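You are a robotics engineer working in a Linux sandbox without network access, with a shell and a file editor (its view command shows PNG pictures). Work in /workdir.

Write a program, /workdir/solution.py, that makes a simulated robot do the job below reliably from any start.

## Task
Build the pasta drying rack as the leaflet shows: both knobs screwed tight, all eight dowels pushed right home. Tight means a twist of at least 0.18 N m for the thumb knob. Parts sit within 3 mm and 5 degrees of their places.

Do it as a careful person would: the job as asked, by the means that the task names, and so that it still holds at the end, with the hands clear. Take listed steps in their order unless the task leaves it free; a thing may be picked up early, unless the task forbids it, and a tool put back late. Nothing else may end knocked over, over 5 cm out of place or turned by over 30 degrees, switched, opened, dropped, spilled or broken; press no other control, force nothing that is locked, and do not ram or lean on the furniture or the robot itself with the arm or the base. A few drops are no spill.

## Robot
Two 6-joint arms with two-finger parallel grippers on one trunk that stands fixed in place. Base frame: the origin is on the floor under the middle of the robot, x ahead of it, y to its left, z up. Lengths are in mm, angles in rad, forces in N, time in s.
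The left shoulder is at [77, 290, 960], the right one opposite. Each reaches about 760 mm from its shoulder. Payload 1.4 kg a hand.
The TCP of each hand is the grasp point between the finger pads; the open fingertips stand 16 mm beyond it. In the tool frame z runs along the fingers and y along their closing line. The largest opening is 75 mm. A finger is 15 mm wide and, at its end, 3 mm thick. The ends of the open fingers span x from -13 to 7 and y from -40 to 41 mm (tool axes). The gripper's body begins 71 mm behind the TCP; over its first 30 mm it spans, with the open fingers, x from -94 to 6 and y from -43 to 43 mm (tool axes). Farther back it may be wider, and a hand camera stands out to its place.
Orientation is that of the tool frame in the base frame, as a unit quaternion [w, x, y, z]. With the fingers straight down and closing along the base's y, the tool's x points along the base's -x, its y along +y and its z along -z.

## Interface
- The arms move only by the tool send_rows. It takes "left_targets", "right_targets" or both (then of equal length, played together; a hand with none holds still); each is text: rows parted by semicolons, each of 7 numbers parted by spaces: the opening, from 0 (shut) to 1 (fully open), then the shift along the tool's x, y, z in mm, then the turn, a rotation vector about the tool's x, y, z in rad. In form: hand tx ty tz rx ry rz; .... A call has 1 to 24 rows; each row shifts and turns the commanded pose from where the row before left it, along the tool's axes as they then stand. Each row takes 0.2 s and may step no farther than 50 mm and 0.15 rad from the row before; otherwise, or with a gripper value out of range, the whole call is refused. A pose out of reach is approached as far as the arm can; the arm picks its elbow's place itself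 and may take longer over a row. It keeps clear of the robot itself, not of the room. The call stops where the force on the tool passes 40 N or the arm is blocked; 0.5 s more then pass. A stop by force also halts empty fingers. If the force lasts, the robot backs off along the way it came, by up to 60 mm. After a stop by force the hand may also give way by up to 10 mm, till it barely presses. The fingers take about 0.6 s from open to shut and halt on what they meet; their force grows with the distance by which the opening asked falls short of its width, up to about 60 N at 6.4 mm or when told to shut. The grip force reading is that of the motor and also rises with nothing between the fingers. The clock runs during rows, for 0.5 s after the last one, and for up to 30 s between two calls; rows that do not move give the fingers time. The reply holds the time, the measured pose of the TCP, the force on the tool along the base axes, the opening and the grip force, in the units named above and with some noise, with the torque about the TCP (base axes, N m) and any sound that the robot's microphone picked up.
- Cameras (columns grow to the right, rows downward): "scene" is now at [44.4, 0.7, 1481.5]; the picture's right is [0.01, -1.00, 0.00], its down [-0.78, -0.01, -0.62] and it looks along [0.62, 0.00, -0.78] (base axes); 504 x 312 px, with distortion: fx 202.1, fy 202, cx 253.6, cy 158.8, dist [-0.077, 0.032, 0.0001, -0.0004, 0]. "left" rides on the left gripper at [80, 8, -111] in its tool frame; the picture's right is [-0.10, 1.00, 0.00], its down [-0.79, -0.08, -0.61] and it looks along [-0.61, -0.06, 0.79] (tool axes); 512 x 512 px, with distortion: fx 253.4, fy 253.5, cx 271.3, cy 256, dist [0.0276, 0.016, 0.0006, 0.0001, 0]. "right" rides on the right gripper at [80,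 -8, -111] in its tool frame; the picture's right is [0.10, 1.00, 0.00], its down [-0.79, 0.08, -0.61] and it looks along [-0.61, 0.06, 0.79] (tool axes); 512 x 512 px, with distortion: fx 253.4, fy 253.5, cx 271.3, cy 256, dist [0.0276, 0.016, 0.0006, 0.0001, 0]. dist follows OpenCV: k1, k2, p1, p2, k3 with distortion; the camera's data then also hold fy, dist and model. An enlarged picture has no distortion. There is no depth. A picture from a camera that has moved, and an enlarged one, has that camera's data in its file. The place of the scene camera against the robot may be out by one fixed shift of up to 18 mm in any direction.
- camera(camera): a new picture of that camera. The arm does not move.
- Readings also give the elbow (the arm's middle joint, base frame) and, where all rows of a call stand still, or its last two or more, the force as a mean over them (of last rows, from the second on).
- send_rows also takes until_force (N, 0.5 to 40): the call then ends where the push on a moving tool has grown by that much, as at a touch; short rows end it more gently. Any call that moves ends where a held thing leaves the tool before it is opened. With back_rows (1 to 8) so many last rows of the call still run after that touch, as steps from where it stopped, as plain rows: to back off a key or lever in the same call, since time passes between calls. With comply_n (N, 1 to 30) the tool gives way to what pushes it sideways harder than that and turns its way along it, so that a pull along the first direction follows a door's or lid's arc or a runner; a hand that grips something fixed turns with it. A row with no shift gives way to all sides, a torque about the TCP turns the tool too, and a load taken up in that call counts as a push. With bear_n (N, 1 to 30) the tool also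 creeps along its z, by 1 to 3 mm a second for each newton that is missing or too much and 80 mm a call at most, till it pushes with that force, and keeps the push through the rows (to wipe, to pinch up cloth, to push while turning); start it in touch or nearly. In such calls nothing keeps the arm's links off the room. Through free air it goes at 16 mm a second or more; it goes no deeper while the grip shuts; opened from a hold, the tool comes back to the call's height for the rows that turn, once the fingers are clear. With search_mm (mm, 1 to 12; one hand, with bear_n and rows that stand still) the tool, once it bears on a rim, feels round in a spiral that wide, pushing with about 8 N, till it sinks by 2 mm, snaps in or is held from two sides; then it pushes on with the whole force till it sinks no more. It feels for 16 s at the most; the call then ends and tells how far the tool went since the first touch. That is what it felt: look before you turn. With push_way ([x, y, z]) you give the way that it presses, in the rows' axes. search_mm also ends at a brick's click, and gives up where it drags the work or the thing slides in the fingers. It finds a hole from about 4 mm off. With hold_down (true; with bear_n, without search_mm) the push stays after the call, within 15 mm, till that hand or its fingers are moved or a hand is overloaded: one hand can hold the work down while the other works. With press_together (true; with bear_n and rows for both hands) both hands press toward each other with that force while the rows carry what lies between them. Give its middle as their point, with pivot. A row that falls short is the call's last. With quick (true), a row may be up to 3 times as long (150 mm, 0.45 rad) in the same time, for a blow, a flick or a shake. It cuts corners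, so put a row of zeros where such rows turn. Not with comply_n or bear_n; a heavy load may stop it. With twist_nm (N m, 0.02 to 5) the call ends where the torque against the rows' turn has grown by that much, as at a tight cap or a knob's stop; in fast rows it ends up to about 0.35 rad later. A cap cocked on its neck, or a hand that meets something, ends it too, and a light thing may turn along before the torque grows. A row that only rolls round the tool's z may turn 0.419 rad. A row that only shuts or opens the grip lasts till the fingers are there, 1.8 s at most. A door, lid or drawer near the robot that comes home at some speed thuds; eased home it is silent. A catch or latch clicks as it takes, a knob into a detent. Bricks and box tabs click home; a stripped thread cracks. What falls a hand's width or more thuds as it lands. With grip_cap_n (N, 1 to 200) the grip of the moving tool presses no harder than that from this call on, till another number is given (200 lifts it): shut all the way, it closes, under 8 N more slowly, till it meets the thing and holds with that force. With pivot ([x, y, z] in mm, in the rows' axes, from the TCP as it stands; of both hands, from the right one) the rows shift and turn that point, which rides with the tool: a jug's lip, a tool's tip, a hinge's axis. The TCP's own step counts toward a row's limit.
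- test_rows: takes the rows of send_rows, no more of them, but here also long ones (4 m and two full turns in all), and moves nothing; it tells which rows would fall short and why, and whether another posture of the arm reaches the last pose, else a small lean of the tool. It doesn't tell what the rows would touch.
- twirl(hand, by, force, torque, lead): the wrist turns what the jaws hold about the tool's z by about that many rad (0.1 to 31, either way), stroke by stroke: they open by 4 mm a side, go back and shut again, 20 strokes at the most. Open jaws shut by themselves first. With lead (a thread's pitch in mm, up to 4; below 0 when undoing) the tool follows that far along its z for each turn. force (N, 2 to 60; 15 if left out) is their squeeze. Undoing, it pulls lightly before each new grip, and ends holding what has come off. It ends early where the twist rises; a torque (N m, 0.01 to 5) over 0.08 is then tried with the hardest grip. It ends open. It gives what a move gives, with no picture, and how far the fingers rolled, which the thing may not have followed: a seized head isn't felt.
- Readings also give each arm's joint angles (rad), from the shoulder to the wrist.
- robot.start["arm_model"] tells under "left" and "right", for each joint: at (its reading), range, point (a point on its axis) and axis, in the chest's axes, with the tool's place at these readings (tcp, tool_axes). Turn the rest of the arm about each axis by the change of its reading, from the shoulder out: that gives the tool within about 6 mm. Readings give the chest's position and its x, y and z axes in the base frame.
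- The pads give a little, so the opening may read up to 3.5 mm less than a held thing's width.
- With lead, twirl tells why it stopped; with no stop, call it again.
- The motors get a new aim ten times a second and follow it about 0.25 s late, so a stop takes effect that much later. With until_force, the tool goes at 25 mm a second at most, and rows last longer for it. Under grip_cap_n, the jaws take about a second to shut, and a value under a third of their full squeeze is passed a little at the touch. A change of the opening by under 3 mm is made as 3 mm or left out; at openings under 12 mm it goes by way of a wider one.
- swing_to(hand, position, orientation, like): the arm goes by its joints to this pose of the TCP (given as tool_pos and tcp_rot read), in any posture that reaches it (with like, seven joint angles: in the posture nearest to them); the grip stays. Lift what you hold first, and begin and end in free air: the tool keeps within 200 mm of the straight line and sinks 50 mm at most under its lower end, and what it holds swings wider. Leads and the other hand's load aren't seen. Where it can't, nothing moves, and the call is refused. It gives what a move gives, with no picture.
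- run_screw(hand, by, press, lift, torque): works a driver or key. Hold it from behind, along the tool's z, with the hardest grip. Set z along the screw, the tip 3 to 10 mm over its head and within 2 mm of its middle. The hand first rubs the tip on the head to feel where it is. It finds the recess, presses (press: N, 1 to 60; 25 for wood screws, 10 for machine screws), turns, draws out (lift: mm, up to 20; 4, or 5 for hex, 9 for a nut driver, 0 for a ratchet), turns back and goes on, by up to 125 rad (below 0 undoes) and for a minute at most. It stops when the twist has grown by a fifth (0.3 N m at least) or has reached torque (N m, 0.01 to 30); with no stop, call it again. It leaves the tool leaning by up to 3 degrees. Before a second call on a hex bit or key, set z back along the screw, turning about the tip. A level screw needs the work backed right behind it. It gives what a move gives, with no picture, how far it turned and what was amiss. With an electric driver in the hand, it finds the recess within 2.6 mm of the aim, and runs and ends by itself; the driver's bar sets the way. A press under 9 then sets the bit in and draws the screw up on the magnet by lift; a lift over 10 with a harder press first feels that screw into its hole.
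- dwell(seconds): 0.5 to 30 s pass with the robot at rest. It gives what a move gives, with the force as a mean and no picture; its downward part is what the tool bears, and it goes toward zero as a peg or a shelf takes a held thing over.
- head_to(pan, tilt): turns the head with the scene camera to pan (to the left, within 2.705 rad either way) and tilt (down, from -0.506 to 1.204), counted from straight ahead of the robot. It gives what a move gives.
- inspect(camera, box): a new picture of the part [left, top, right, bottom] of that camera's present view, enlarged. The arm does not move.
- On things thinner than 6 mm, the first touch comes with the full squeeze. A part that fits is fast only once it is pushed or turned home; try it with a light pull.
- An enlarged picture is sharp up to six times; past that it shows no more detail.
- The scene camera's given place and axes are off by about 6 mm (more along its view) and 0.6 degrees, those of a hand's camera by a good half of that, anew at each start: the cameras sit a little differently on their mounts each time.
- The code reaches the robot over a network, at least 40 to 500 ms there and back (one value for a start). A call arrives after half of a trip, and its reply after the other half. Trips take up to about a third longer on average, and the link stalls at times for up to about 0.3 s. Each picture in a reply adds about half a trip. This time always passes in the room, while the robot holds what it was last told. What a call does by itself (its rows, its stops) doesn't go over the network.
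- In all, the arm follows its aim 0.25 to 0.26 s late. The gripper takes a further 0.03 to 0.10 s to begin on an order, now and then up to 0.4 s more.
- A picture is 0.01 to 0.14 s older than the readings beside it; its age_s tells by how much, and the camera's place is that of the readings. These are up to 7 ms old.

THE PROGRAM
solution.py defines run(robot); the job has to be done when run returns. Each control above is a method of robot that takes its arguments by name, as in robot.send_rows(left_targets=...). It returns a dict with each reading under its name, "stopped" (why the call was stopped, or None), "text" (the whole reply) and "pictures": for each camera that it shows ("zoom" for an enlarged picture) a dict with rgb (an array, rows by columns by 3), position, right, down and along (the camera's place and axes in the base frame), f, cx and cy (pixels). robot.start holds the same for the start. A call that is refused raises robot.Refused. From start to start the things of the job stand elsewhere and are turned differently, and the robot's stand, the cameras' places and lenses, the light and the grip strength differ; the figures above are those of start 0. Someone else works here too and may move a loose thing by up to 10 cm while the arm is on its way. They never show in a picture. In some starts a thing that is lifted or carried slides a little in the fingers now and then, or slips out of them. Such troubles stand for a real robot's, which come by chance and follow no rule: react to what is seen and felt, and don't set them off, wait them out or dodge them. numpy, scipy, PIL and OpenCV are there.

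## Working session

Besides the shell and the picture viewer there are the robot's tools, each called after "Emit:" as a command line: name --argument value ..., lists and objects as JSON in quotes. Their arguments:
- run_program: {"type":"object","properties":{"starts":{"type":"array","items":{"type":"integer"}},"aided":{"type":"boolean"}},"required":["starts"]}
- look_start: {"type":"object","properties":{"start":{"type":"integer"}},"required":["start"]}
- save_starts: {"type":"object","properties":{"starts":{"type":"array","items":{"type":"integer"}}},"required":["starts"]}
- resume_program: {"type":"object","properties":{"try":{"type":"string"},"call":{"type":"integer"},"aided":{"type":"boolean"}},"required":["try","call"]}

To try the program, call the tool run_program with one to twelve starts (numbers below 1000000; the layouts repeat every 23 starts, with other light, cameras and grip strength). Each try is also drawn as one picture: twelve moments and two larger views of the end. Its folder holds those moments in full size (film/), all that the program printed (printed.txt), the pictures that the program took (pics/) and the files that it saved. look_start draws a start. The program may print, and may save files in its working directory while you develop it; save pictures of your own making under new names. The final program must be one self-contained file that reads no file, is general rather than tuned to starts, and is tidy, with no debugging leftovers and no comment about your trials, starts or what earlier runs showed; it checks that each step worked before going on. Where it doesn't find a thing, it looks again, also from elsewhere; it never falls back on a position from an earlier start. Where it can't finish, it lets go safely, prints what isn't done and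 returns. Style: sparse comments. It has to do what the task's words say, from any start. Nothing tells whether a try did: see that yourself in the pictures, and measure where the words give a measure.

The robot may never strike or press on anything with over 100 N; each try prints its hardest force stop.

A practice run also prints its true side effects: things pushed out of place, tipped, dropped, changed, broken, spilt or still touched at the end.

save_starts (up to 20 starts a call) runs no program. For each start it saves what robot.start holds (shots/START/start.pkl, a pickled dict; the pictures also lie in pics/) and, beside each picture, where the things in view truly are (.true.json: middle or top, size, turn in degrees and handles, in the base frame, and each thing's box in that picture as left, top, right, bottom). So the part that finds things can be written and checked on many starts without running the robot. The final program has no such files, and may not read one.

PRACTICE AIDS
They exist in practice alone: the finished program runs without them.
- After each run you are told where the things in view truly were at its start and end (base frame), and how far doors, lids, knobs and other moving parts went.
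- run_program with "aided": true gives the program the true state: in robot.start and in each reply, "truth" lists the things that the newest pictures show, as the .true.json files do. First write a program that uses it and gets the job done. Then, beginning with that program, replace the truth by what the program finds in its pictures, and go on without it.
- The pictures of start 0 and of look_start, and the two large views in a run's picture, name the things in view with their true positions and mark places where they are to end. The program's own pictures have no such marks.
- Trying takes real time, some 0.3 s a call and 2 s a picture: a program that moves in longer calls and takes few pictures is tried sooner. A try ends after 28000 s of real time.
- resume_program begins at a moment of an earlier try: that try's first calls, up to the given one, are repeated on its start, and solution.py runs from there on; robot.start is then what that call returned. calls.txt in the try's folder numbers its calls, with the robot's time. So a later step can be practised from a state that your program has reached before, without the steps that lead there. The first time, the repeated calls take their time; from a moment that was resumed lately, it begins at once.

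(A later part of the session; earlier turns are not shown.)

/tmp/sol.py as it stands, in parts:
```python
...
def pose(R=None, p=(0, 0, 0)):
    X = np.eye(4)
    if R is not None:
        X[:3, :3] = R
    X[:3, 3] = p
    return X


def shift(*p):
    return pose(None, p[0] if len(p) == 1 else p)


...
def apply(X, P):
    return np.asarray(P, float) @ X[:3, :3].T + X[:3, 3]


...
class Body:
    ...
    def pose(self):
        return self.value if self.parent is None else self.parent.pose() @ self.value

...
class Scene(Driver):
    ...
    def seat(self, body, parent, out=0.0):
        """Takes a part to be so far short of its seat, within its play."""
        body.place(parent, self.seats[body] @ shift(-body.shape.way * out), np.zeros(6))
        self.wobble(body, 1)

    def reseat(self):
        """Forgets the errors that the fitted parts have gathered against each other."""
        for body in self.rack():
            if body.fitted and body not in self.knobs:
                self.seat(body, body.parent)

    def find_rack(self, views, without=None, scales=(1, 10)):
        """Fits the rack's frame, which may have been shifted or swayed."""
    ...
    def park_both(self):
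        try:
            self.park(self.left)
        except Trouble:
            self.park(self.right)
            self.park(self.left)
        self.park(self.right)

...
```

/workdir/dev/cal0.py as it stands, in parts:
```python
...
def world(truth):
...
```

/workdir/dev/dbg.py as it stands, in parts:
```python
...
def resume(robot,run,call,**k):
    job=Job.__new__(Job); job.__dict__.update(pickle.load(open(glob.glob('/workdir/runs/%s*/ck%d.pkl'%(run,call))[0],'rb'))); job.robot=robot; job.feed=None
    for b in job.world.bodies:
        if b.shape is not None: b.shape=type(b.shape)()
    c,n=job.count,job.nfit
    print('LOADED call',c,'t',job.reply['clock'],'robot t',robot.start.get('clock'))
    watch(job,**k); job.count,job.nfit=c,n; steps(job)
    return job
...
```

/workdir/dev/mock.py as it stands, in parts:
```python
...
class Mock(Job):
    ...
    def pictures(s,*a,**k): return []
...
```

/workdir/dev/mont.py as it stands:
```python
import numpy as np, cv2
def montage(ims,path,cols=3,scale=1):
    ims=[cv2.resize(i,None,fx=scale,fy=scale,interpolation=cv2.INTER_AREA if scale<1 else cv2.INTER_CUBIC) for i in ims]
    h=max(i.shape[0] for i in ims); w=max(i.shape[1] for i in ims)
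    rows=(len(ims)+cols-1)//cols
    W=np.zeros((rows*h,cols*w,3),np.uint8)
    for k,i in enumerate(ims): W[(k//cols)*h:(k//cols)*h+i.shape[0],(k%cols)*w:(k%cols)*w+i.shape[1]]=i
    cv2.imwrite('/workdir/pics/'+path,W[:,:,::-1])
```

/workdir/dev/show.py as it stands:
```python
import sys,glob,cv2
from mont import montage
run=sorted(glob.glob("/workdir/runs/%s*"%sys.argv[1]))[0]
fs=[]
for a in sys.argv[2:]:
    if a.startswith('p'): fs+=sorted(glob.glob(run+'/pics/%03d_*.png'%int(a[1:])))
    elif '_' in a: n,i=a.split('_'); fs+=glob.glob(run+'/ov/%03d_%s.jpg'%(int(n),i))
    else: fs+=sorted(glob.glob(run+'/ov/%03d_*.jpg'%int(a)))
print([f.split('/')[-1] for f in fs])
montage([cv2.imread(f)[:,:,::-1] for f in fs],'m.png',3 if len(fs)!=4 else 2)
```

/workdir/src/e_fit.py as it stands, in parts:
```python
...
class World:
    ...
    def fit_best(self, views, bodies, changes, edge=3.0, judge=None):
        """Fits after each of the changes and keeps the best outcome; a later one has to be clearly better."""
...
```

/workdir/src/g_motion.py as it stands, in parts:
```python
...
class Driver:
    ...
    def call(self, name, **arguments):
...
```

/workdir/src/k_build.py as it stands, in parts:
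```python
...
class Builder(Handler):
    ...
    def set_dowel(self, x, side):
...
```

```bash
cd /workdir; cat > solution.py <<'EOF'
import sys; sys.path.insert(0,'/workdir/dev')
from dbg import *
def show(job,tag):
    D=sorted([x for x in job.dowels if x.fitted],key=lambda x:(job.seats[x][1,3]<0,-job.seats[x][0,3]))
    v=job.pictures(np.vstack([apply(b.pose(),b.shape.corners) for b in D+[job.beam]]),[job.world.head],15)
    job.reseat(); r=job.find_rack(v,scales=(1,10,40))
    for x in D: job.world.fit_best(v,[x],[lambda k=k:(job.seat(x,job.beam),setattr(x,'value',job.seats[x]@shift(x.shape.pivot)@pose(job.seats[x][:3,:3].T@rot(EZ*k*DEG)@job.seats[x][:3,:3])@shift(-np.array(x.shape.pivot)))) for k in (0,-2,2)])
    print('LAT',tag,'t %.0f'%job.reply['clock'],' '.join('%5.1f/%.1f'%tuple((x.value[:3,3]-job.seats[x][:3,3])[::2]) for x in D))
def run(robot):
    job=resume(robot,'046_start16',719,fits=False)
    job.park_both()
    for k in range(6):
        show(job,'wait'); job.call('dwell',seconds=30)
    for x in HOLES[1:3]:
        job.set_dowel(x,1); job.park_both(); show(job,'after')
        for k in range(3):
            job.call('dwell',seconds=30); show(job,'wait')
EOF
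sed -n '/STEP confirm \[\] call 1185/,$p' runs/046_start16/log.txt | grep -v "  fit" | cut -c1-170
```

```text
STEP confirm [] call 1185 t 1601 real 1571
   standing out dowel 2.01 1.0
   look dist 1.5 aside [ 0.2 -0.  -0.3] doubt 1.25 in hand [ 2.  -0.1  5.9] [  -0.4 -166.7   -0.5]
  [1199] F0 out -1.0 dist 1.2 aside [ 0.4 -0.  -0.3] ang [-0.1  0.  -0.1] trim [0. 0. 0.] [0. 0. 0.] F [-2.2 -1.1 -1.4] w 10.5
  [1200] F0 out -4.0 dist -0.7 aside [ 0.3 -0.  -0.5] ang [ 0.2 -0.1 -0. ] trim [0. 0. 0.] [0. 0. 0.] F [-2.1 -2.6 -1.1] w 10.5
  [1201] F0.5 out -2.7 dist -0.9 aside [ 0.5 -0.  -0.6] ang [ 0.1 -0.2  0. ] trim [0. 0. 0.] [0. 0. 0.] F [-1.1 -1.9 -2.1] w 10.9
  [1202] F0 out -2.4 dist -0.7 aside [ 0.4 -0.  -0.5] ang [ 0.1 -0.1  0.2] trim [0. 0. 0.] [0. 0. 0.] F [-3.9 -3.9 -2.5] w 10.9
   look dist 1.2 aside [ 0.2 -0.  -0.9] doubt 1.17 in hand [ 1.9 -0.1  6. ] [  -0.3 -167.2   -0.5]
  [1206] F0.5 out -1.8 dist 0.2 aside [-0.2  0.  -0.2] ang [-0.2 -0.1  0.2] trim [-0.1  0.   0. ] [0. 0. 0.] F [ 0.5  0.  -0.5] w 10.9
  [1208] F0.5 out -2.5 dist -0.5 aside [ 0.3 -0.  -0.3] ang [ 0.1 -0.1  0.1] trim [-0.1  0.   0. ] [0. 0. 0.] F [-0.9 -0.2  0.1] w 10.9
  [1209] F0 out -2.0 dist -0.2 aside [ 0.5 -0.  -0.1] ang [ 0.1 -0.1  0.1] trim [-0.1  0.   0. ] [0. 0. 0.] F [ 0.1 -0.3  0.7] w 10.9
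   look dist 1.1 aside [ 0.2 -0.  -0.2] doubt 0.50 in hand [ 1.9 -0.   6.4] [  -0.4 -167.    -0.5]
   standing out dowel -0.59 0.89
STEP look_over [] call 1217 t 1635 real 1606
   standing out dowel -0.64 1.0
   standing out dowel -0.47 1.0
   standing out dowel -1.22 1.0
   standing out dowel -1.11 1.0
   standing out dowel -0.42 0.87
   standing out dowel -0.18 1.0
   standing out dowel -0.7 1.0
   standing out dowel -0.09 0.95
FINISHED call 1222 t 1641.5
FINISHED truth beam [467. -15. 957.] foot [[467.0, -15.0, 762.0]] knobs z [980.0, 980.0] dowels [(60.6, 77.7, -2.2), (22.6, 77.1, -2.2), (-23.4, 77.0, -2.2), (-62.4, 76.3
```

Emit:
resume_program --try "046_start16" --call 719 --aided true

```text
start 16: the program ran to its end; ended at 1604 s after 156 calls; force stops 0; side effects: none; picture: runs/047_start16/film.png
truly, at the start (base frame, mm): pasta rack foot middle [561.0, -14.0, 762.0], turned -90.0 degrees; pasta rack post middle [641.0, -143.0, 864.0], turned -90.0 degrees; pasta rack post middle [641.0, -223.0, 864.0], turned -90.0 degrees; pasta rack beam middle [450.0, 131.0, 767.0], turned 74.0 degrees; drying dowel middle [426.0, 286.0, 766.0], turned -180.0 degrees; drying dowel middle [466.0, 286.0, 766.0], turned -180.0 degrees; drying dowel middle [506.0, 286.0, 766.0], turned -180.0 degrees; drying dowel middle [546.0, 286.0, 766.0], turned -180.0 degrees; drying dowel middle [427.0, -314.0, 766.0], turned -180.0 degrees; drying dowel middle [467.0, -314.0, 766.0], turned -180.0 degrees; drying dowel middle [507.0, -314.0, 766.0], turned -180.0 degrees; drying dowel middle [547.0, -314.0, 766.0], turned -180.0 degrees; thumb knob middle [539.0, -116.0, 760.0], turned 31.0 degrees; thumb knob middle [400.0, -175.0, 760.0],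 turned -119.0 degrees; blue work board middle [541.0, -14.0, 754.0], turned -90.0 degrees
truly, at the end (base frame, mm): pasta rack foot middle [467.0, -15.0, 762.0], turned -92.0 degrees; pasta rack post middle [567.0, -18.0, 866.0], turned -93.0 degrees; pasta rack post middle [367.0, -11.0, 866.0], turned -94.0 degrees; pasta rack beam middle [467.0, -15.0, 957.0], turned 88.0 degrees; drying dowel middle [531.0, 60.0, 954.0], turned 177.0 degrees; drying dowel middle [493.0, 61.0, 954.0], turned 171.0 degrees; drying dowel middle [449.0, 63.0, 955.0], turned 169.0 degrees; drying dowel middle [546.0, 286.0, 766.0], turned -180.0 degrees; drying dowel middle [427.0, -314.0, 766.0], turned -180.0 degrees; drying dowel middle [467.0, -314.0, 766.0], turned -180.0 degrees; drying dowel middle [507.0, -314.0, 766.0], turned -180.0 degrees; drying dowel middle [547.0, -314.0, 766.0], turned -180.0 degrees; thumb knob middle [367.0, -11.0, 980.0], turned -100.0 degrees; thumb knob middle [567.0, -18.0, 980.0], turned 118.0 degrees
LOADED call 719 t 1084.8 robot t 1085.4
LAT wait t 1090  -0.2/-1.1
LAT wait t 1122  -0.2/-1.1
LAT wait t 1154  -0.3/-1.1
LAT wait t 1186  -0.3/-1.2
LAT wait t 1217  -0.3/-1.2
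LAT wait t 1249  -0.3/-1.2
STEP set_dowel [21.0, 1] call 733 t 1280 real 55
   plan left dowel [466.85 283.39 767.19] 18 0 10 0.15
LAT after t 1336  -1.8/-2.3   0.5/-2.3
LAT wait t 1368  -1.8/-2.4   0.5/-2.4
LAT wait t 1400  -1.8/-2.4   0.5/-2.4
LAT wait t 1432  -1.6/-2.5   0.5/-2.4
STEP set_dowel [-21.0, 1] call 793 t 1432 real 119
   plan left dowel [507.08 282.75 767.52] 19 0 9 0.14
LAT after t 1509  -1.7/-2.4   1.1/-1.2   0.6/-2.4
LAT wait t 1540  -1.8/-2.3   1.1/-1.3   0.5/-2.4
LAT wait t 1572  -2.1/-2.1   1.1/-1.3   0.5/-2.4
LAT wait t 1604  -2.0/-2.1   1.1/-1.2   0.5/-2.4
```

```bash
cd /workdir; for s in 16 14 19; do echo "== $s"; grep -B7 "TROUBLE the post is not" runs/046_start$s/log.txt | cut -c1-190; grep "sighting post" runs/046_start$s/log.txt | cut -c1-120; grep "est-true" runs/046_start$s/log.txt | cut -c1-200; done; echo; grep -B14 "TROUBLE the rack" runs/046_start17/log.txt | cut -c1-190
```

```text
== 16
  fit109 [115] r1+s4 t=161 (0.2s) s=6.0 po:0.65/113
  fit110 [115] r1+s4 t=161 (0.2s) s=6.2 po:0.56/117
   standing out post 8.81 1.0
  fit111 [118] r1+s5 t=164 (0.7s) s=4.5 bo:0.99/80 fo:0.93/82 be:0.90/212 po:0.60/128 po:0.96/62 do:1.00/10 do:1.00/3 do:1.00/18 do:0.58/6 kn:0.89/25 kn:0.94/15
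  fit112 [118] r1+s5 t=164 (0.5s) s=4.6 bo:0.99/80 fo:0.94/81 be:0.90/213 po:0.61/179 po:0.96/62 do:1.00/10 do:1.00/3 do:1.00/18 do:0.58/6 kn:0.90/25 kn:0.94/15
  fit113 [118] r1+s5 t=164 (0.8s) s=5.9 bo:1.00/79 fo:0.95/81 be:0.90/213 po:0.89/136 po:0.96/62 do:1.00/10 do:1.00/3 do:1.00/18 do:0.58/6 kn:0.90/25 kn:0.94/15
   at take:77 < confirm:91 < step:88 call 118
TROUBLE the post is not where it was
--
  fit146 [126] r1+s5 t=183 (0.4s) s=4.6 po:0.64/111
  fit147 [126] r1+s5 t=183 (0.5s) s=4.6 po:0.57/113
   standing out post 8.02 0.56
  fit148 [129] r1+s5 t=186 (2.1s) s=3.8 bo:0.99/80 fo:0.96/79 be:0.87/207 po:0.58/181 po:0.94/61 do:1.00/9 do:1.00/16 do:0.43/6 kn:0.89/25 kn:0.94/15
  fit149 [129] r1+s5 t=186 (0.8s) s=4.0 bo:0.99/79 fo:1.00/73 be:0.87/207 po:0.75/192 po:0.94/61 do:1.00/9 do:1.00/16 do:0.43/6 kn:0.89/25 kn:0.94/15
  fit150 [129] r1+s5 t=186 (0.7s) s=4.8 bo:0.99/79 fo:1.00/74 be:0.87/207 po:0.89/138 po:0.94/61 do:1.00/9 do:1.00/16 do:0.43/6 kn:0.89/25 kn:0.94/15
   at take:77 < confirm:91 < step:88 call 129
TROUBLE the post is not where it was
--
   standing out post -0.25 0.82
STEP set_post [] call 161 t 229 real 285
   plan right post [ 651.87 -154.    752.65] 0 0 1 0.11
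  fit206 [164] r1+s5 t=234 (0.5s) s=4.1 bo:0.99/99 po:0.73/219
  fit207 [164] r1+s5 t=234 (0.5s) s=1.7 bo:1.00/100 po:0.94/224
  fit208 [164] r1+s5 t=234 (0.4s) s=2.5 bo:1.00/99 po:0.94/226
   at take:77 < bring:41 < set_post:165 < step:88 call 164
TROUBLE the post is not where it was
   sighting post 1.39 1 True 0.89 34 [ 640.66 -239.71  748.73]
   sighting post 1.36 1 True 0.89 28 [ 649.3  -160.64  748.73]
  est-true: foot [-1.3 -5.4  0.5] beam [-0.1 -3.8  0.5] post [-3.  -7.7  0.6] post [ 10.1 -10.8   0.5] dowel [ 2.3 -1.3  0.5] dowel [ 2.9 -2.7  0.6] dowel [ 2.2 -2.   0.6] dowel [ 2.2 -3.4  0.6] dowel
== 14
   standing out post -0.02 1.0
STEP set_post [] call 121 t 163 real 182
   plan right post [ 607.44 -168.88  751.83] 0 0 2 0.08
  fit111 [124] r1+s5 t=167 (1.1s) s=4.4 bo:0.98/93 po:1.00/28 po:0.69/157
  fit112 [124] r1+s5 t=167 (1.1s) s=2.1 bo:1.00/93 po:1.00/28 po:0.96/218
  fit113 [124] r1+s5 t=167 (0.8s) s=2.5 bo:1.00/93 po:1.00/28 po:0.97/218
   at take:77 < bring:41 < set_post:165 < step:88 call 124
TROUBLE the post is not where it was
   sighting post 1.32 1 True 0.97 37 [ 591.48 -252.63  750.07]
   sighting post 1.28 1 True 0.93 31 [ 601.66 -175.67  750.05]
  est-true: foot [-1.   0.7 -0.2] beam [-2.   1.5 -0.2] post [ 1.   0.4 -0.1] post [11.2 -2.7 -0.2] dowel [-2.4  2.4 -0.1] dowel [-1.9  2.7 -0.1] dowel [ 1.4 -3.4 -0.2] dowel [-2.   2.6 -0.2] dowel [-
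== 19
   standing out post 0.01 1.0
STEP set_post [] call 119 t 148 real 187
   plan right post [ 636.06 -179.44  751.52] 0 0 1 0.09
  fit118 [122] r1+s5 t=153 (0.3s) s=3.0 bo:0.99/94 po:0.96/55 po:0.82/157
  fit119 [122] r1+s5 t=153 (0.3s) s=1.8 bo:1.00/93 po:0.96/55 po:0.91/162
  fit120 [122] r1+s5 t=153 (0.3s) s=2.0 bo:1.00/93 po:0.96/55 po:0.91/162
   at take:77 < bring:41 < set_post:165 < step:88 call 122
TROUBLE the post is not where it was
   sighting post 1.34 1 True 0.97 40 [ 632.29 -265.5   744.28]
   sighting post 1.23 1 True 0.93 33 [ 644.12 -188.1   744.28]
  est-true: foot [-1.6 -3.3 -0.3] beam [-1.3 -3.2 -0.3] post [-0.3 -4.2 -0.2] post [10.2 -7.2 -0.2] dowel [-0.  -0.8 -0.2] dowel [ 0.1 -1.4 -0.1] dowel [ 0.  -1.6 -0.2] dowel [ 0.1 -2.3 -0.2] dowel [-

  [164] TEXT right lag [ -7.1  -7.1 -28.8] [-3.2  3.7  0.5] q [ 0.78  0.94  1.23 -0.15  2.34  0.34] ["right joints allow a turn about the tool's z of: [1.745, -2.443]"]
  [164] F3.5 out -2.6 dist -0.8 aside [-0.3 -0.4 -0. ] ang [-0.2 -0.  -0.4] trim [ 1.2 -1.9 -0. ] [0.  0.1 0.1] F [2.4 4.  4.3] w 23.3
  [165] F0 out -2.3 dist 0.3 aside [-0.8  0.6  0. ] ang [-0.2  0.1 -0.2] trim [ 1.2 -1.9 -0. ] [0.  0.1 0.1] F [-3.6 -3.1 -1. ] w 23.3
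  fit140 [168] s5+r1+l6 t=228 (0.6s) s=0.7 fo:0.77/103
  fit141 [168] s5+r1+l6 t=228 (0.9s) s=0.2 fo:0.75/103
  fit142 [168] s5+r1+l6 t=228 (0.6s) s=0.1 fo:0.76/103
  fit143 [168] s5+r1+l6 t=228 (0.9s) s=0.6 po:0.92/216
  fit144 [168] s5+r1+l6 t=228 (0.7s) s=0.4 po:0.93/216
   look dist -0.1 aside [-0.3  0.4  0. ] doubt 0.57 in hand [134.7  -0.1  46.8] [  -0.1 -108.6    0. ]
  fit145 [176] s5+r1 t=239 (0.1s) s=0.0 
  fit146 [176] s5+r1 t=239 (0.1s) s=0.0 
  fit147 [176] s5+r1 t=239 (0.1s) s=0.0 
   look dist 0.3 aside [ 0.   0.3 -0. ] doubt 4.16 in hand [134.7  -0.1  46.7] [  -0.1 -108.6    0. ]
   at look:63 < look:119 < slide_foot:159 < set_post:170 < step:88 call 176
TROUBLE the rack is not where it should be
```

```bash
cd /workdir; for s in 0 20; do echo "== $s"; grep -v "  fit" runs/046_start$s/log.txt | grep -B26 "TROUBLE the dowel would" | cut -c1-150; done; grep "plan.*dowel" runs/046_start0/log.txt
```

```text
== 0
  [1088] F0 out 32.0 dist 32.5 aside [-0.3  0.  -0.3] ang [ 0.1 -0.2 -0.2] trim [-0.4  0.  -1.3] [-0.2  0.2 -0.1] F [-3.2 -1.8 -1.3] w 10.8
  [1089] F0 out 30.0 dist 31.3 aside [ 0.5 -0.  -0.5] ang [ 0.1 -0.2 -0.2] trim [-0.5  0.  -1.4] [-0.2  0.1 -0.2] F [-2.4 -1.3  0.2] w 10.8
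  [1090] F0 out 28.0 dist 28.9 aside [-0.5  0.  -0.6] ang [-0.1  0.1  0.3] trim [-0.4  0.  -1.6] [-0.2  0.  -0.2] F [8.2 4.  2.6] w 10.8
   look dist 29.2 aside [-0.9  0.  -0. ] doubt 0.27 in hand [2.3 0.  5.3] [  -0.  -165.4    0.1]
  [1094] F0 out 26.8 dist 27.2 aside [ 0.6 -0.  -0. ] ang [-0.1  0.1  0. ] trim [-0.6  0.  -1.6] [-0.2  0.  -0.2] F [ 1.1 -0.2  0.8] w 10.8
  [1095] F0 out 25.6 dist 26.4 aside [ 0.8 -0.   0.3] ang [-0.1  0.1  0. ] trim [-0.4  0.  -1.7] [-0.2  0.1 -0.2] F [-7.7 -4.2 -3.9] w 10.8
  [1096] F0 out 24.4 dist 25.5 aside [ 1.2 -0.   1.3] ang [0. 0. 0.] trim [-0.3  0.  -1.6] [-0.2  0.1 -0.1] F [-2.1 -1.6 -1.2] w 10.8
  [1097] F0 out 23.2 dist 24.2 aside [ 0.9 -0.  -0.6] ang [-0.1  0.2  0.1] trim [ 0.   0.  -1.3] [-0.2  0.1 -0.1] F [-5.5 -3.8 -2.6] w 10.8
  [1098] F0 out 22.0 dist 22.8 aside [-0.1  0.  -0.1] ang [-0.1  0.2  0.1] trim [ 0.2 -0.  -1.4] [-0.2  0.1 -0.1] F [5.5 1.5 0.9] w 10.8
  [1099] F0 out 20.8 dist 21.8 aside [ 0.4 -0.   0.7] ang [-0.1  0.2  0. ] trim [ 0.2 -0.  -1.5] [-0.2  0.2 -0.1] F [-1.8 -2.  -0.8] w 10.8
  [1100] F0 out 18.8 dist 20.5 aside [ 1.  -0.   1.2] ang [0.  0.2 0.1] trim [ 0.2 -0.  -1.5] [-0.2  0.2 -0.1] F [-4.6 -2.4 -2.6] w 10.8
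  [1101] F0 out 16.8 dist 18.8 aside [ 0.3 -0.   0.1] ang [0.  0.2 0.1] trim [ 0.2 -0.  -1.5] [-0.2  0.2 -0.1] F [-9.1 -5.1 -2.8] w 10.8
  [1102] F0 out 14.8 dist 18.3 aside [-0.2  0.  -0.4] ang [ 0.2 -0.   0.3] trim [ 0.2 -0.  -1.5] [-0.2  0.2 -0.1] F [-8.7 -5.2 -5.1] w 10.8
  [1103] F0 out 12.8 dist 16.4 aside [ 0.6 -0.  -0.9] ang [ 0.2 -0.3  0.3] trim [ 0.2 -0.  -1.5] [-0.2  0.2 -0.1] F [-4.5 -3.2 -1.6] w 10.8
  [1104] F0 out 10.8 dist 14.7 aside [ 0.9 -0.  -0.9] ang [ 0.4 -0.3  0.4] trim [ 0.2 -0.  -1.5] [-0.2  0.2 -0.1] F [-2.6 -2.3 -0.9] w 10.8
  [1105] F0 out 13.2 dist 15.0 aside [ 1.2 -0.  -1.4] ang [ 0.4 -0.4  0.3] trim [-0.7  0.  -0.6] [-0.2  0.2 -0.1] F [6.2 3.3 1.4] w 10.8
   look dist 15.2 aside [ 0.6 -0.  -0.8] doubt 0.41 in hand [2.2 0.  5.3] [  -0.1 -165.4    0.1]
  [1109] F0 out 10.2 dist 14.3 aside [ 0.5 -0.  -0.3] ang [ 0.3 -0.3  0.3] trim [-0.7  0.  -0.6] [-0.2  0.2 -0.1] F [-2.3 -1.5 -0.4] w 10.8
  [1110] F0 out 7.2 dist 10.5 aside [ 0.4 -0.  -0.6] ang [ 0.3 -0.1  0.4] trim [-0.7  0.  -0.6] [-0.2  0.2 -0.1] F [-1.6 -1.1 -1.1] w 10.8
  [1111] F0 out 4.2 dist 6.4 aside [ 0.6 -0.  -0.2] ang [ 0.2 -0.2  0.2] trim [-0.7  0.  -0.6] [-0.2  0.2 -0.1] F [-6.2 -3.7 -3.5] w 10.8
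  [1112] F0 out 1.2 dist 3.3 aside [ 0.1 -0.  -0. ] ang [ 0.2 -0.1  0.1] trim [-0.7  0.  -0.6] [-0.2  0.2 -0.1] F [-2.6 -1.6 -1.1] w 10.8
  [1113] F0 out -1.8 dist -0.2 aside [ 0.3 -0.  -0.3] ang [ 0.1 -0.2  0.2] trim [-0.7  0.  -0.6] [-0.2  0.2 -0.1] F [-2.8 -1.3 -2.7] w 10.8
  [1114] F0.5 out -2.2 dist -2.1 aside [ 0.8 -0.  -0.6] ang [-0.  -0.2 -0. ] trim [-0.7  0.  -0.6] [-0.2  0.2 -0.1] F [-2.7 -2.8 -2.1] w 10.8
  [1115] F0 out -3.6 dist -1.6 aside [ 0.4 -0.  -1. ] ang [ 0.1 -0.2  0.2] trim [-0.7  0.  -0.6] [-0.2  0.2 -0.1] F [-1.2 -0.2 -0.9] w 10.8
   look dist -0.1 aside [ 1.4 -0.  -3.9] doubt 2.29 in hand [ 1.6 -0.   5.2] [   0.  -167.7    0.1]
   at press_home:167 < set_dowel:315 < step:88 call 1118
TROUBLE the dowel would not go home
== 20
  [959] F0 out 32.0 dist 32.2 aside [ 0.2 -0.  -0.2] ang [-0.   0.1 -0. ] trim [ 0.6 -0.  -1.2] [-0.2  0.   0.1] F [-1.8 -2.6 -2.8] w 10.9
  [960] F0 out 30.0 dist 31.0 aside [-0.3  0.   0. ] ang [ 0.1  0.1 -0. ] trim [ 0.6 -0.  -1.3] [-0.2  0.1  0.1] F [-2.9 -1.9 -1.1] w 10.9
  [961] F0 out 28.0 dist 28.6 aside [-0.   0.   0.4] ang [ 0.3  0.1 -0.2] trim [ 0.5 -0.  -1.3] [-0.2  0.1  0.1] F [-2.4 -0.9 -1.8] w 10.9
   look dist 28.2 aside [ 1.2 -0.   0.2] doubt 0.28 in hand [ 4.1 -0.1  7.2] [   0.4 -166.5    0. ]
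  [965] F0 out 26.8 dist 27.7 aside [-0.3  0.   0.5] ang [-0.1  0.1 -0.3] trim [ 0.8 -0.  -1.2] [-0.2  0.1  0. ] F [-2.  -1.6 -0.4] w 10.9
  [966] F0 out 25.6 dist 26.2 aside [-0.6  0.   0.5] ang [ 0.   0.2 -0.2] trim [ 0.7 -0.  -1.1] [-0.2  0.1 -0.1] F [-2.7 -2.  -1.4] w 10.9
  [967] F0 out 24.4 dist 25.6 aside [-0.2  0.   0.4] ang [ 0.   0.1 -0.2] trim [ 0.6 -0.  -1. ] [-0.2  0.2 -0.1] F [-1.6 -1.4 -0.9] w 10.9
  [968] F0 out 23.2 dist 24.1 aside [-0.2  0.   0.2] ang [ 0.   0.1 -0.2] trim [ 0.5 -0.  -0.9] [-0.2  0.2 -0.2] F [-2.8 -1.9 -1. ] w 10.9
  [969] F0 out 22.0 dist 23.5 aside [-0.6  0.  -0.7] ang [-0.1 -0.2  0.1] trim [ 0.5 -0.  -0.9] [-0.2  0.2 -0.2] F [-3.1 -1.8 -0.9] w 10.9
  [970] F0 out 20.8 dist 21.6 aside [-0.8  0.  -1.1] ang [-0.1 -0.3  0.1] trim [ 0.4 -0.  -1. ] [-0.3  0.2 -0.2] F [-3.3 -1.9 -2.5] w 10.9
  [971] F0 out 18.8 dist 19.3 aside [-0.4  0.  -0.8] ang [-0.2 -0.2  0.1] trim [ 0.4 -0.  -1. ] [-0.3  0.2 -0.2] F [-2.2 -1.4 -2. ] w 10.9
  [972] F0 out 16.8 dist 17.7 aside [-0.3  0.  -1. ] ang [-0.2 -0.2  0.1] trim [ 0.4 -0.  -1. ] [-0.3  0.2 -0.2] F [-4.1 -2.9 -2.6] w 10.9
  [973] F0 out 14.8 dist 15.4 aside [-0.1  0.  -0.9] ang [-0.1 -0.2  0.1] trim [ 0.4 -0.  -1. ] [-0.3  0.2 -0.2] F [-1.9 -2.4 -1.1] w 10.9
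  [974] F0 out 12.8 dist 13.5 aside [-0.1  0.  -1.4] ang [-0.1 -0.2  0.1] trim [ 0.4 -0.  -1. ] [-0.3  0.2 -0.2] F [4.1 2.8 1.5] w 10.9
  [975] F0 out 12.0 dist 13.4 aside [-0.1 -0.  -1.4] ang [-0.1 -0.3  0.1] trim [ 0.5 -0.   0.4] [-0.3  0.2 -0.2] F [-3.3 -2.4 -2.3] w 10.9
   look dist 13.3 aside [ 0.9 -0.  -0.8] doubt 0.41 in hand [ 4.1 -0.   7.3] [   0.4 -166.7    0. ]
  [979] F0 out 9.0 dist 11.3 aside [-0.1  0.  -0.6] ang [ 0.2 -0.3  0.3] trim [ 0.5 -0.   0.4] [-0.3  0.2 -0.2] F [-2.8 -2.2 -1.3] w 10.9
  [980] F0 out 6.0 dist 8.5 aside [-0.4  0.  -0.8] ang [ 0.2 -0.3  0.3] trim [ 0.5 -0.   0.4] [-0.3  0.2 -0.2] F [-1.7 -2.2 -2.4] w 10.9
  [981] F0 out 3.0 dist 5.6 aside [-0.2  0.  -0.8] ang [ 0.1 -0.3  0.2] trim [ 0.5 -0.   0.4] [-0.3  0.2 -0.2] F [-3.1 -2.  -1. ] w 10.9
  [982] F0 out 0.0 dist 2.8 aside [-0.1  0.  -1. ] ang [ 0.1 -0.3  0.3] trim [ 0.5 -0.   0.4] [-0.3  0.2 -0.2] F [-3.1 -1.7 -1.2] w 10.9
  [983] F0 out -3.0 dist 0.1 aside [-0.2  0.  -0.1] ang [ 0.3 -0.3  0.2] trim [ 0.5 -0.   0.4] [-0.3  0.2 -0.2] F [-1.  -2.5 -0.1] w 10.9
  [984] F0 out -6.0 dist -2.7 aside [-0.2  0.  -0.5] ang [ 0.5 -0.3  0.2] trim [ 0.5 -0.   0.4] [-0.3  0.2 -0.2] F [-2.4 -2.8 -2.4] w 10.9
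  [985] F0.5 out -4.7 dist -3.6 aside [-0. -0. -1.] ang [ 0.4 -0.3  0.2] trim [ 0.5 -0.   0.4] [-0.3  0.2 -0.2] F [1.7 0.8 1.7] w 10.9
  [986] F0 out -5.1 dist -3.1 aside [-0.4  0.  -0.8] ang [ 0.3 -0.4  0.4] trim [ 0.5 -0.   0.4] [-0.3  0.2 -0.2] F [ 1.6 -0.6  1.1] w 10.9
   look dist -0.0 aside [ 1.4 -0.1 -3.6] doubt 2.28 in hand [ 3.7 -0.1  6.6] [   0.6 -168.5   -0.1]
   at press_home:167 < set_dowel:315 < step:88 call 989
TROUBLE the dowel would not go home
   plan left dowel [466.58 317.25 767.  ] 17 0 11 0.14
   plan left dowel [505.84 317.2  766.95] 53 0 10 0.13
   plan left dowel [545.85 316.78 766.67] 53 0 9 0.13
   plan left dowel [585.39 316.09 766.99] 53 0 8 0.1
   plan right dowel [ 470.95 -285.89  766.52] 53 0 3 0.14
   plan right dowel [ 551.06 -285.37  766.93] 19 0 5 0.12
   plan right dowel [ 516.74 -290.22  758.41] 18 1 6 0.03
```

```bash
cd /workdir; grep -v "F0 out" runs/046_start16/log.txt | sed -n '1,400p' | grep -n "" | sed -n '62,150p' | cut -c1-200; python3 dev/show.py 046_start16 105 113
```

```text
62:  fit48 [41] s3+s3+s3 t=72 (0.4s) s=0.2 do:0.92/55
63:  fit49 [41] s3+s3+s3 t=72 (0.4s) s=0.1 do:0.92/55
64:  fit50 [41] s3+s3+s3 t=72 (0.3s) s=0.3 do:0.73/54
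65:  fit51 [41] s3+s3+s3 t=72 (0.3s) s=0.2 do:0.91/54
66:  fit52 [41] s3+s3+s3 t=72 (0.4s) s=0.2 do:0.91/56
67:  fit53 [41] s3+s3+s3 t=72 (0.4s) s=0.1 do:0.93/56
68:  fit54 [41] s3+s3+s3 t=72 (0.3s) s=0.1 do:0.73/56
69:  fit55 [41] s3+s3+s3 t=72 (0.2s) s=0.1 do:0.75/56
70:  fit56 [41] s3+s3+s3 t=72 (0.2s) s=0.1 do:0.97/57
71:  fit57 [41] s3+s3+s3 t=72 (0.3s) s=0.1 do:0.99/57
72:  fit58 [41] s3+s3+s3 t=72 (0.4s) s=0.2 do:0.91/57
73:  fit59 [41] s3+s3+s3 t=72 (0.3s) s=0.1 do:0.93/57
74:  fit60 [41] s3+s3+s3 t=72 (0.3s) s=0.2 do:0.91/57
75:  fit61 [41] s3+s3+s3 t=72 (0.4s) s=0.3 do:0.98/56
76:  fit62 [41] s3+s3+s3 t=72 (0.5s) s=0.3 do:0.90/55
77:  fit63 [41] s3+s3+s3 t=72 (0.5s) s=0.1 do:0.90/55
78:  fit64 [41] s3+s3+s3 t=72 (0.4s) s=0.1 kn:0.96/57
79:  fit65 [41] s3+s3+s3 t=72 (0.5s) s=0.0 kn:0.97/57
80:  fit66 [41] s3+s3+s3 t=72 (0.6s) s=0.1 kn:0.87/59
81:  fit67 [41] s3+s3+s3 t=72 (0.4s) s=0.1 kn:0.87/59
82:  est-true: foot [-1.3 -5.4  0.5] beam [-0.1 -3.8  0.5] post [-3.  -7.7  0.6] post [ 10.1 -10.8   0.5] dowel [ 2.3 -1.3  0.5] dowel [ 2.9 -2.7  0.6] dowel [ 2.2 -2.   0.6] dowel [ 2.2 -3.4  0.6] do
83:   left [-7.33  0.06  1.5 ] [ 0.46 -0.58 -0.08  0.65 -0.34 -2.07 -1.97 -4.    0.04  0.25  0.11] sd [3.75 3.37 3.51] [0.16 0.22 0.32 0.34 0.39 0.33 0.11 0.22 0.03 0.19 0.04] cam [  76.72    5.51 -11
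84:   right [ 5.71 -2.58 -2.42] [-0.47 -0.57 -1.03  0.85 -1.01  3.67 -0.66  2.53  0.03  0.17  0.13] sd [3.75 3.37 3.51] [0.15 0.22 0.33 0.33 0.37 0.31 0.11 0.23 0.03 0.16 0.04] cam [  82.62  -10.07 -1
85:STEP set_post [] call 41 t 72 real 89
86:   plan right post [ 638.28 -230.89  752.56] 0 0 4 0.09
87:  fit68 [44] r1+s5 t=81 (1.1s) s=1.9 bo:0.95/77 fo:0.86/28 po:0.97/218 po:0.56/251
88:  fit69 [44] r1+s5 t=81 (1.7s) s=1.9 bo:0.95/77 fo:0.80/28 po:0.97/217 po:0.55/252
89:  fit70 [44] r1+s5 t=81 (1.2s) s=2.0 bo:0.96/76 fo:0.83/28 po:0.98/218 po:0.55/251
90:  fit71 [54] s4+r1+l2 t=96 (0.6s) s=1.1 fo:0.99/145
91:  fit72 [54] s4+r1+l2 t=96 (0.5s) s=1.0 fo:0.99/144
92:  fit73 [54] s4+r1+l2 t=96 (0.5s) s=1.0 fo:0.99/144
93:  fit74 [54] s4+r1+l2 t=96 (0.4s) s=0.8 po:0.95/183
94:  fit75 [54] s4+r1+l2 t=96 (0.5s) s=0.7 po:0.94/185
95:  fit76 [54] s4+r1+l2 t=96 (1.1s) s=0.6 po:0.94/188
96:   look dist 45.0 aside [-0.7  2.8 -0. ] doubt 0.34 in hand [113.5  -1.1  84.3] [   0.2 -125.1   -0.8]
97:  fit77 [58] s4+r1+r3+l4 t=96 (0.7s) s=1.5 fo:0.95/392
98:  fit78 [58] s4+r1+r3+l4 t=96 (0.6s) s=1.6 fo:0.91/392
99:  fit79 [58] s4+r1+r3+l4 t=96 (2.0s) s=1.2 fo:0.94/393
100:  fit80 [58] s4+r1+r3+l4 t=96 (0.9s) s=1.0 po:0.95/338
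101:  fit81 [58] s4+r1+r3+l4 t=96 (0.9s) s=0.8 po:0.95/340
102:   look dist 45.0 aside [-0.7  3.  -0. ] doubt 0.18 in hand [113.2  -1.2  84.4] [   0.3 -125.2   -0.9]
103:  fit82 [71] s5+r1+r3+l4 t=110 (0.5s) s=0.9 fo:0.93/395
104:  fit83 [71] s5+r1+r3+l4 t=110 (0.6s) s=1.2 fo:0.98/395
105:  fit84 [71] s5+r1+r3+l4 t=110 (0.6s) s=1.1 fo:0.98/395
106:  fit85 [71] s5+r1+r3+l4 t=110 (0.5s) s=1.1 po:0.98/359
107:  fit86 [71] s5+r1+r3+l4 t=110 (0.6s) s=0.5 po:0.98/359
108:   look dist 25.6 aside [-0.6 -0.9  0. ] doubt 0.15 in hand [113.3  -1.1  84.4] [   0.3 -125.2   -0.8]
109:  fit87 [84] s5+r1+r3+l5 t=122 (0.9s) s=1.2 fo:0.95/402
110:  fit88 [84] s5+r1+r3+l5 t=122 (0.7s) s=1.1 fo:0.95/402
111:  fit89 [84] s5+r1+r3+l5 t=122 (0.5s) s=1.1 fo:0.95/402
112:  fit90 [84] s5+r1+r3+l5 t=122 (0.6s) s=1.8 po:0.97/354
113:  fit91 [84] s5+r1+r3+l5 t=122 (1.0s) s=0.7 po:0.97/357
114:   look dist 10.7 aside [ 0.2 -0.2  0. ] doubt 0.14 in hand [113.2  -0.9  84.6] [   0.3 -125.2   -0.8]
115:  [91] TEXT right lag [ -9.8  -6.1 -19.9] [-2.5  3.4  0.8] q [ 0.81  0.39  1.92 -0.02  2.19  0.5 ] ["right joints allow a turn about the tool's z of: [1.571, -2.618]"]
116:  [91] F3.5 out -2.2 dist -0.4 aside [ 0.5 -1.6  0. ] ang [ 0.   0.1 -0.2] trim [-1.5  1.2 -0. ] [-0.2  0.1  0.3] F [1.8 0.5 2.4] w 23.5
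117:  fit92 [96] s5+r1+r3+l5 t=134 (0.5s) s=0.9 fo:0.97/389
118:  fit93 [96] s5+r1+r3+l5 t=134 (0.3s) s=0.8 fo:0.96/389
119:  fit94 [96] s5+r1+r3+l5 t=134 (0.6s) s=0.8 fo:0.97/389
120:  fit95 [96] s5+r1+r3+l5 t=134 (0.6s) s=1.4 po:0.97/348
121:  fit96 [96] s5+r1+r3+l5 t=134 (0.5s) s=0.5 po:0.96/351
122:   look dist 0.1 aside [-0.3 -0.4  0. ] doubt 0.14 in hand [113.3  -0.8  84.5] [   0.4 -125.1   -0.7]
123:  [100] TEXT right lag [-13.   -0.1  -9.7] [-1.4  2.9  2. ] q [ 0.88  0.3   2.03 -0.04  2.26  0.56] ["right joints allow a turn about the tool's z of: [1.396, -2.618]"]
124:  [101] TEXT right lag [-13.9  -1.1 -11.6] [-1.6  3.2  2.2] q [ 0.92  0.25  2.09 -0.03  2.29  0.59] ["right joints allow a turn about the tool's z of: [1.396, -2.793]"]
125:  [102] TEXT right lag [-15.2  -1.1 -12.3] [-2.1  3.4  2.6] q [ 0.96  0.2   2.15 -0.02  2.31  0.63] ["right joints allow a turn about the tool's z of: [1.396, -2.793]"]
126:  [103] TEXT right lag [-15.5  -2.2 -12.8] [-1.9  3.2  2.4] q [1.01 0.16 2.19 0.01 2.33 0.67] ["right joints allow a turn about the tool's z of: [1.396, -2.793]"]
127:  [104] TEXT right lag [-14.9  -2.5 -12.4] [-1.8  3.2  2.3] q [1.06 0.12 2.23 0.04 2.37 0.72] ["right joints allow a turn about the tool's z of: [1.222, -2.967]"]
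128:  fit97 [109] s5+r1 t=155 (0.6s) s=1.4 fo:0.87/61
129:  fit98 [109] s5+r1 t=155 (0.4s) s=1.3 fo:0.88/60
130:  fit99 [109] s5+r1 t=155 (0.4s) s=2.3 fo:0.99/60
131:  fit100 [109] s5+r1 t=155 (0.4s) s=0.5 po:0.49/79
132:  fit101 [109] s5+r1 t=155 (0.4s) s=1.5 po:0.94/76
133:  fit102 [109] s5+r1 t=155 (0.4s) s=0.6 po:0.95/75
134:   look dist 10.8 aside [-4.7 -0.3  0. ] doubt 3.15 in hand [104.    0.1  98.1] [   0.6 -131.1   -0.3]
135:STEP confirm [] call 112 t 160 real 191
136:  fit103 [115] r1+s4 t=161 (0.3s) s=0.9 fo:0.96/68
137:  fit104 [115] r1+s4 t=161 (0.3s) s=0.8 fo:0.96/68
138:  fit105 [115] r1+s4 t=161 (0.3s) s=5.3 po:0.50/116
139:  fit106 [115] r1+s4 t=161 (0.2s) s=5.5 po:0.50/117
140:  fit107 [115] r1+s4 t=161 (0.3s) s=6.1 po:0.64/113
141:  fit108 [115] r1+s4 t=161 (0.2s) s=5.7 po:0.65/113
142:  fit109 [115] r1+s4 t=161 (0.2s) s=6.0 po:0.65/113
143:  fit110 [115] r1+s4 t=161 (0.2s) s=6.2 po:0.56/117
144:   standing out post 8.81 1.0
145:  fit111 [118] r1+s5 t=164 (0.7s) s=4.5 bo:0.99/80 fo:0.93/82 be:0.90/212 po:0.60/128 po:0.96/62 do:1.00/10 do:1.00/3 do:1.00/18 do:0.58/6 kn:0.89/25 kn:0.94/15
146:  fit112 [118] r1+s5 t=164 (0.5s) s=4.6 bo:0.99/80 fo:0.94/81 be:0.90/213 po:0.61/179 po:0.96/62 do:1.00/10 do:1.00/3 do:1.00/18 do:0.58/6 kn:0.90/25 kn:0.94/15
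147:  fit113 [118] r1+s5 t=164 (0.8s) s=5.9 bo:1.00/79 fo:0.95/81 be:0.90/213 po:0.89/136 po:0.96/62 do:1.00/10 do:1.00/3 do:1.00/18 do:0.58/6 kn:0.90/25 kn:0.94/15
148:   at take:77 < confirm:91 < step:88 call 118
149:TROUBLE the post is not where it was
150:STEP recover [] call 118 t 164 real 199
['105_0.jpg', '105_1.jpg', '113_0.jpg', '113_1.jpg']
```

View /workdir/pics/m.png

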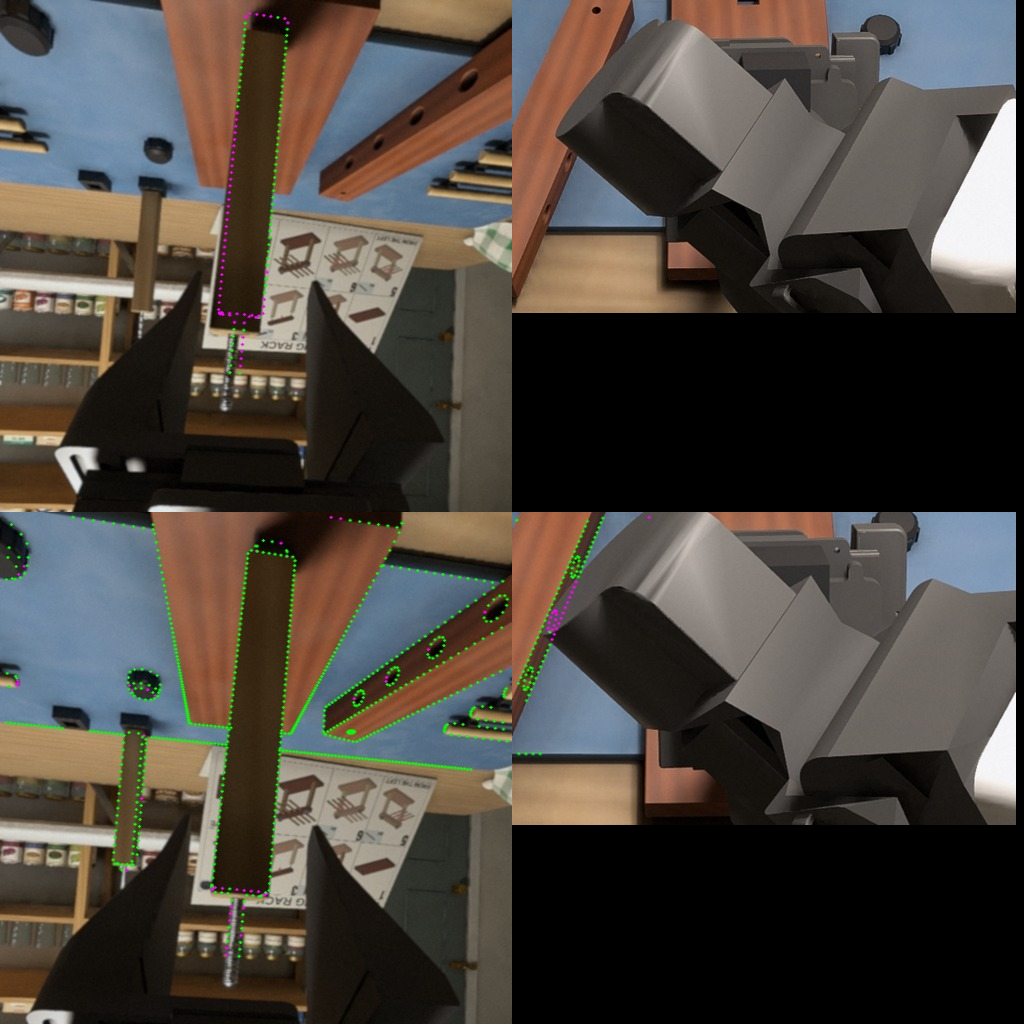

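```bash
cd /workdir; sed -n '1,45p' runs/046_start14/log.txt | cut -c1-210 | grep -v "do:.\{4,9\}$\|sighting dowel"; python3 - <<'EOF'
import cv2,glob,numpy as np
ims=[]
for run,n in (('046_start14',6),('046_start16',6),('046_start19',6)):
    fs=sorted(glob.glob('/workdir/runs/%s/ov/%03d_*.jpg'%(run,n)))
    ims.append(np.hstack([cv2.resize(cv2.imread(f)[:200,-330:] if k==1 else cv2.imread(f)[:200,:330],None,fx=2,fy=2,interpolation=cv2.INTER_CUBIC) for k,f in ((1,fs[1]),(0,fs[0]))]))
cv2.imwrite('/workdir/pics/m.png',np.vstack(ims))
EOF
```

```text
  fit1 [11] s3+s3+s3 t=8 (0.3s) s=1.1 bo:0.91/339
  fit2 [14] s3+s3+s3 t=8 (0.1s) s=0.8 fo:0.99/175
  fit3 [14] s3+s3+s3 t=8 (0.1s) s=1.2 fo:0.99/152
   sighting foot 0.97 2 False 0.99 175 [510.81 -41.93 760.39]
  fit4 [14] s3+s3+s3 t=8 (0.2s) s=1.4 be:0.92/267
  fit5 [14] s3+s3+s3 t=8 (0.1s) s=4.3 be:0.33/222
  fit6 [14] s3+s3+s3 t=8 (0.1s) s=1.1 be:0.92/267
  fit7 [14] s3+s3+s3 t=8 (0.1s) s=1.8 be:0.51/190
   sighting beam 0.96 4 False 0.92 267 [510.17 113.48 765.1 ]
  fit8 [14] s3+s3+s3 t=8 (0.3s) s=0.6 po:0.97/37
   sighting post 1.32 1 True 0.97 37 [ 591.48 -252.63  750.07]
  fit9 [14] s3+s3+s3 t=8 (0.2s) s=0.5 po:0.93/31
   sighting post 1.28 1 True 0.93 31 [ 601.66 -175.67  750.05]
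  fit18 [14] s3+s3+s3 t=8 (0.4s) s=0.3 kn:0.86/58
   sighting knob 1.14 1 False 0.86 58 [ 480.84 -182.76  749.31]
  fit19 [14] s3+s3+s3 t=8 (0.3s) s=0.5 kn:0.95/60
   sighting knob 0.8 1 False 0.95 60 [ 335.49 -154.22  749.35]
  fit20 [16] l1 t=21 (0.2s) s=1.1 fi:1.00/41
  fit21 [16] l1 t=21 (1.7s) s=1.5 bo:0.99/88 fo:0.94/103 be:1.00/73 po:1.00/5 po:0.26/15 do:0.95/19 do:0.92/22 do:1.00/16 do:0.64/19 do:0.86/27 do:0.92/23 do:0.85/25 kn:0.91/29 kn:0.88/32
  fit22 [18] l1 t=24 (0.2s) s=0.2 fi:0.98/41
  fit23 [18] l1 t=24 (1.2s) s=2.0 bo:0.92/44 fo:0.93/95 be:0.96/161 po:0.96/22 po:0.52/35 do:0.62/12 do:0.52/14 do:0.85/13 do:0.87/15 do:0.69/15 do:0.62/15 kn:0.71/23 kn:0.94/27
  fit24 [20] l1 t=28 (0.1s) s=0.2 fi:1.00/41
  fit25 [20] l1 t=28 (0.7s) s=2.1 bo:0.97/61 fo:0.98/99 be:0.97/98 po:0.87/23 do:0.70/9 do:0.97/32 do:0.71/21 kn:1.00/19 kn:1.00/12
  fit26 [22] l1 t=32 (0.2s) s=0.1 fi:1.00/41
  fit27 [22] l1 t=32 (0.7s) s=1.2 bo:0.99/42 fo:0.98/118 be:1.00/61 do:0.68/6 do:0.90/2 kn:0.94/27
  fit28 [24] l1 t=38 (0.2s) s=0.1 fi:1.00/41
  fit29 [24] l1 t=38 (1.5s) s=1.6 bo:0.97/41 fo:0.81/114 be:0.90/136 po:1.00/28 po:0.34/49 do:1.00/33 do:1.00/18 kn:0.94/16
  fit30 [28] r1 t=46 (0.1s) s=1.3 fi:1.00/41
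  fit31 [28] r1 t=46 (1.9s) s=1.7 bo:0.99/75 fo:0.99/105 be:0.94/116 po:0.91/55 po:0.19/25 do:1.00/17 do:0.93/23 do:0.62/23 do:0.85/25 do:0.84/22 do:0.57/20 do:0.81/9 kn:0.87/31 kn:1.00/7
```

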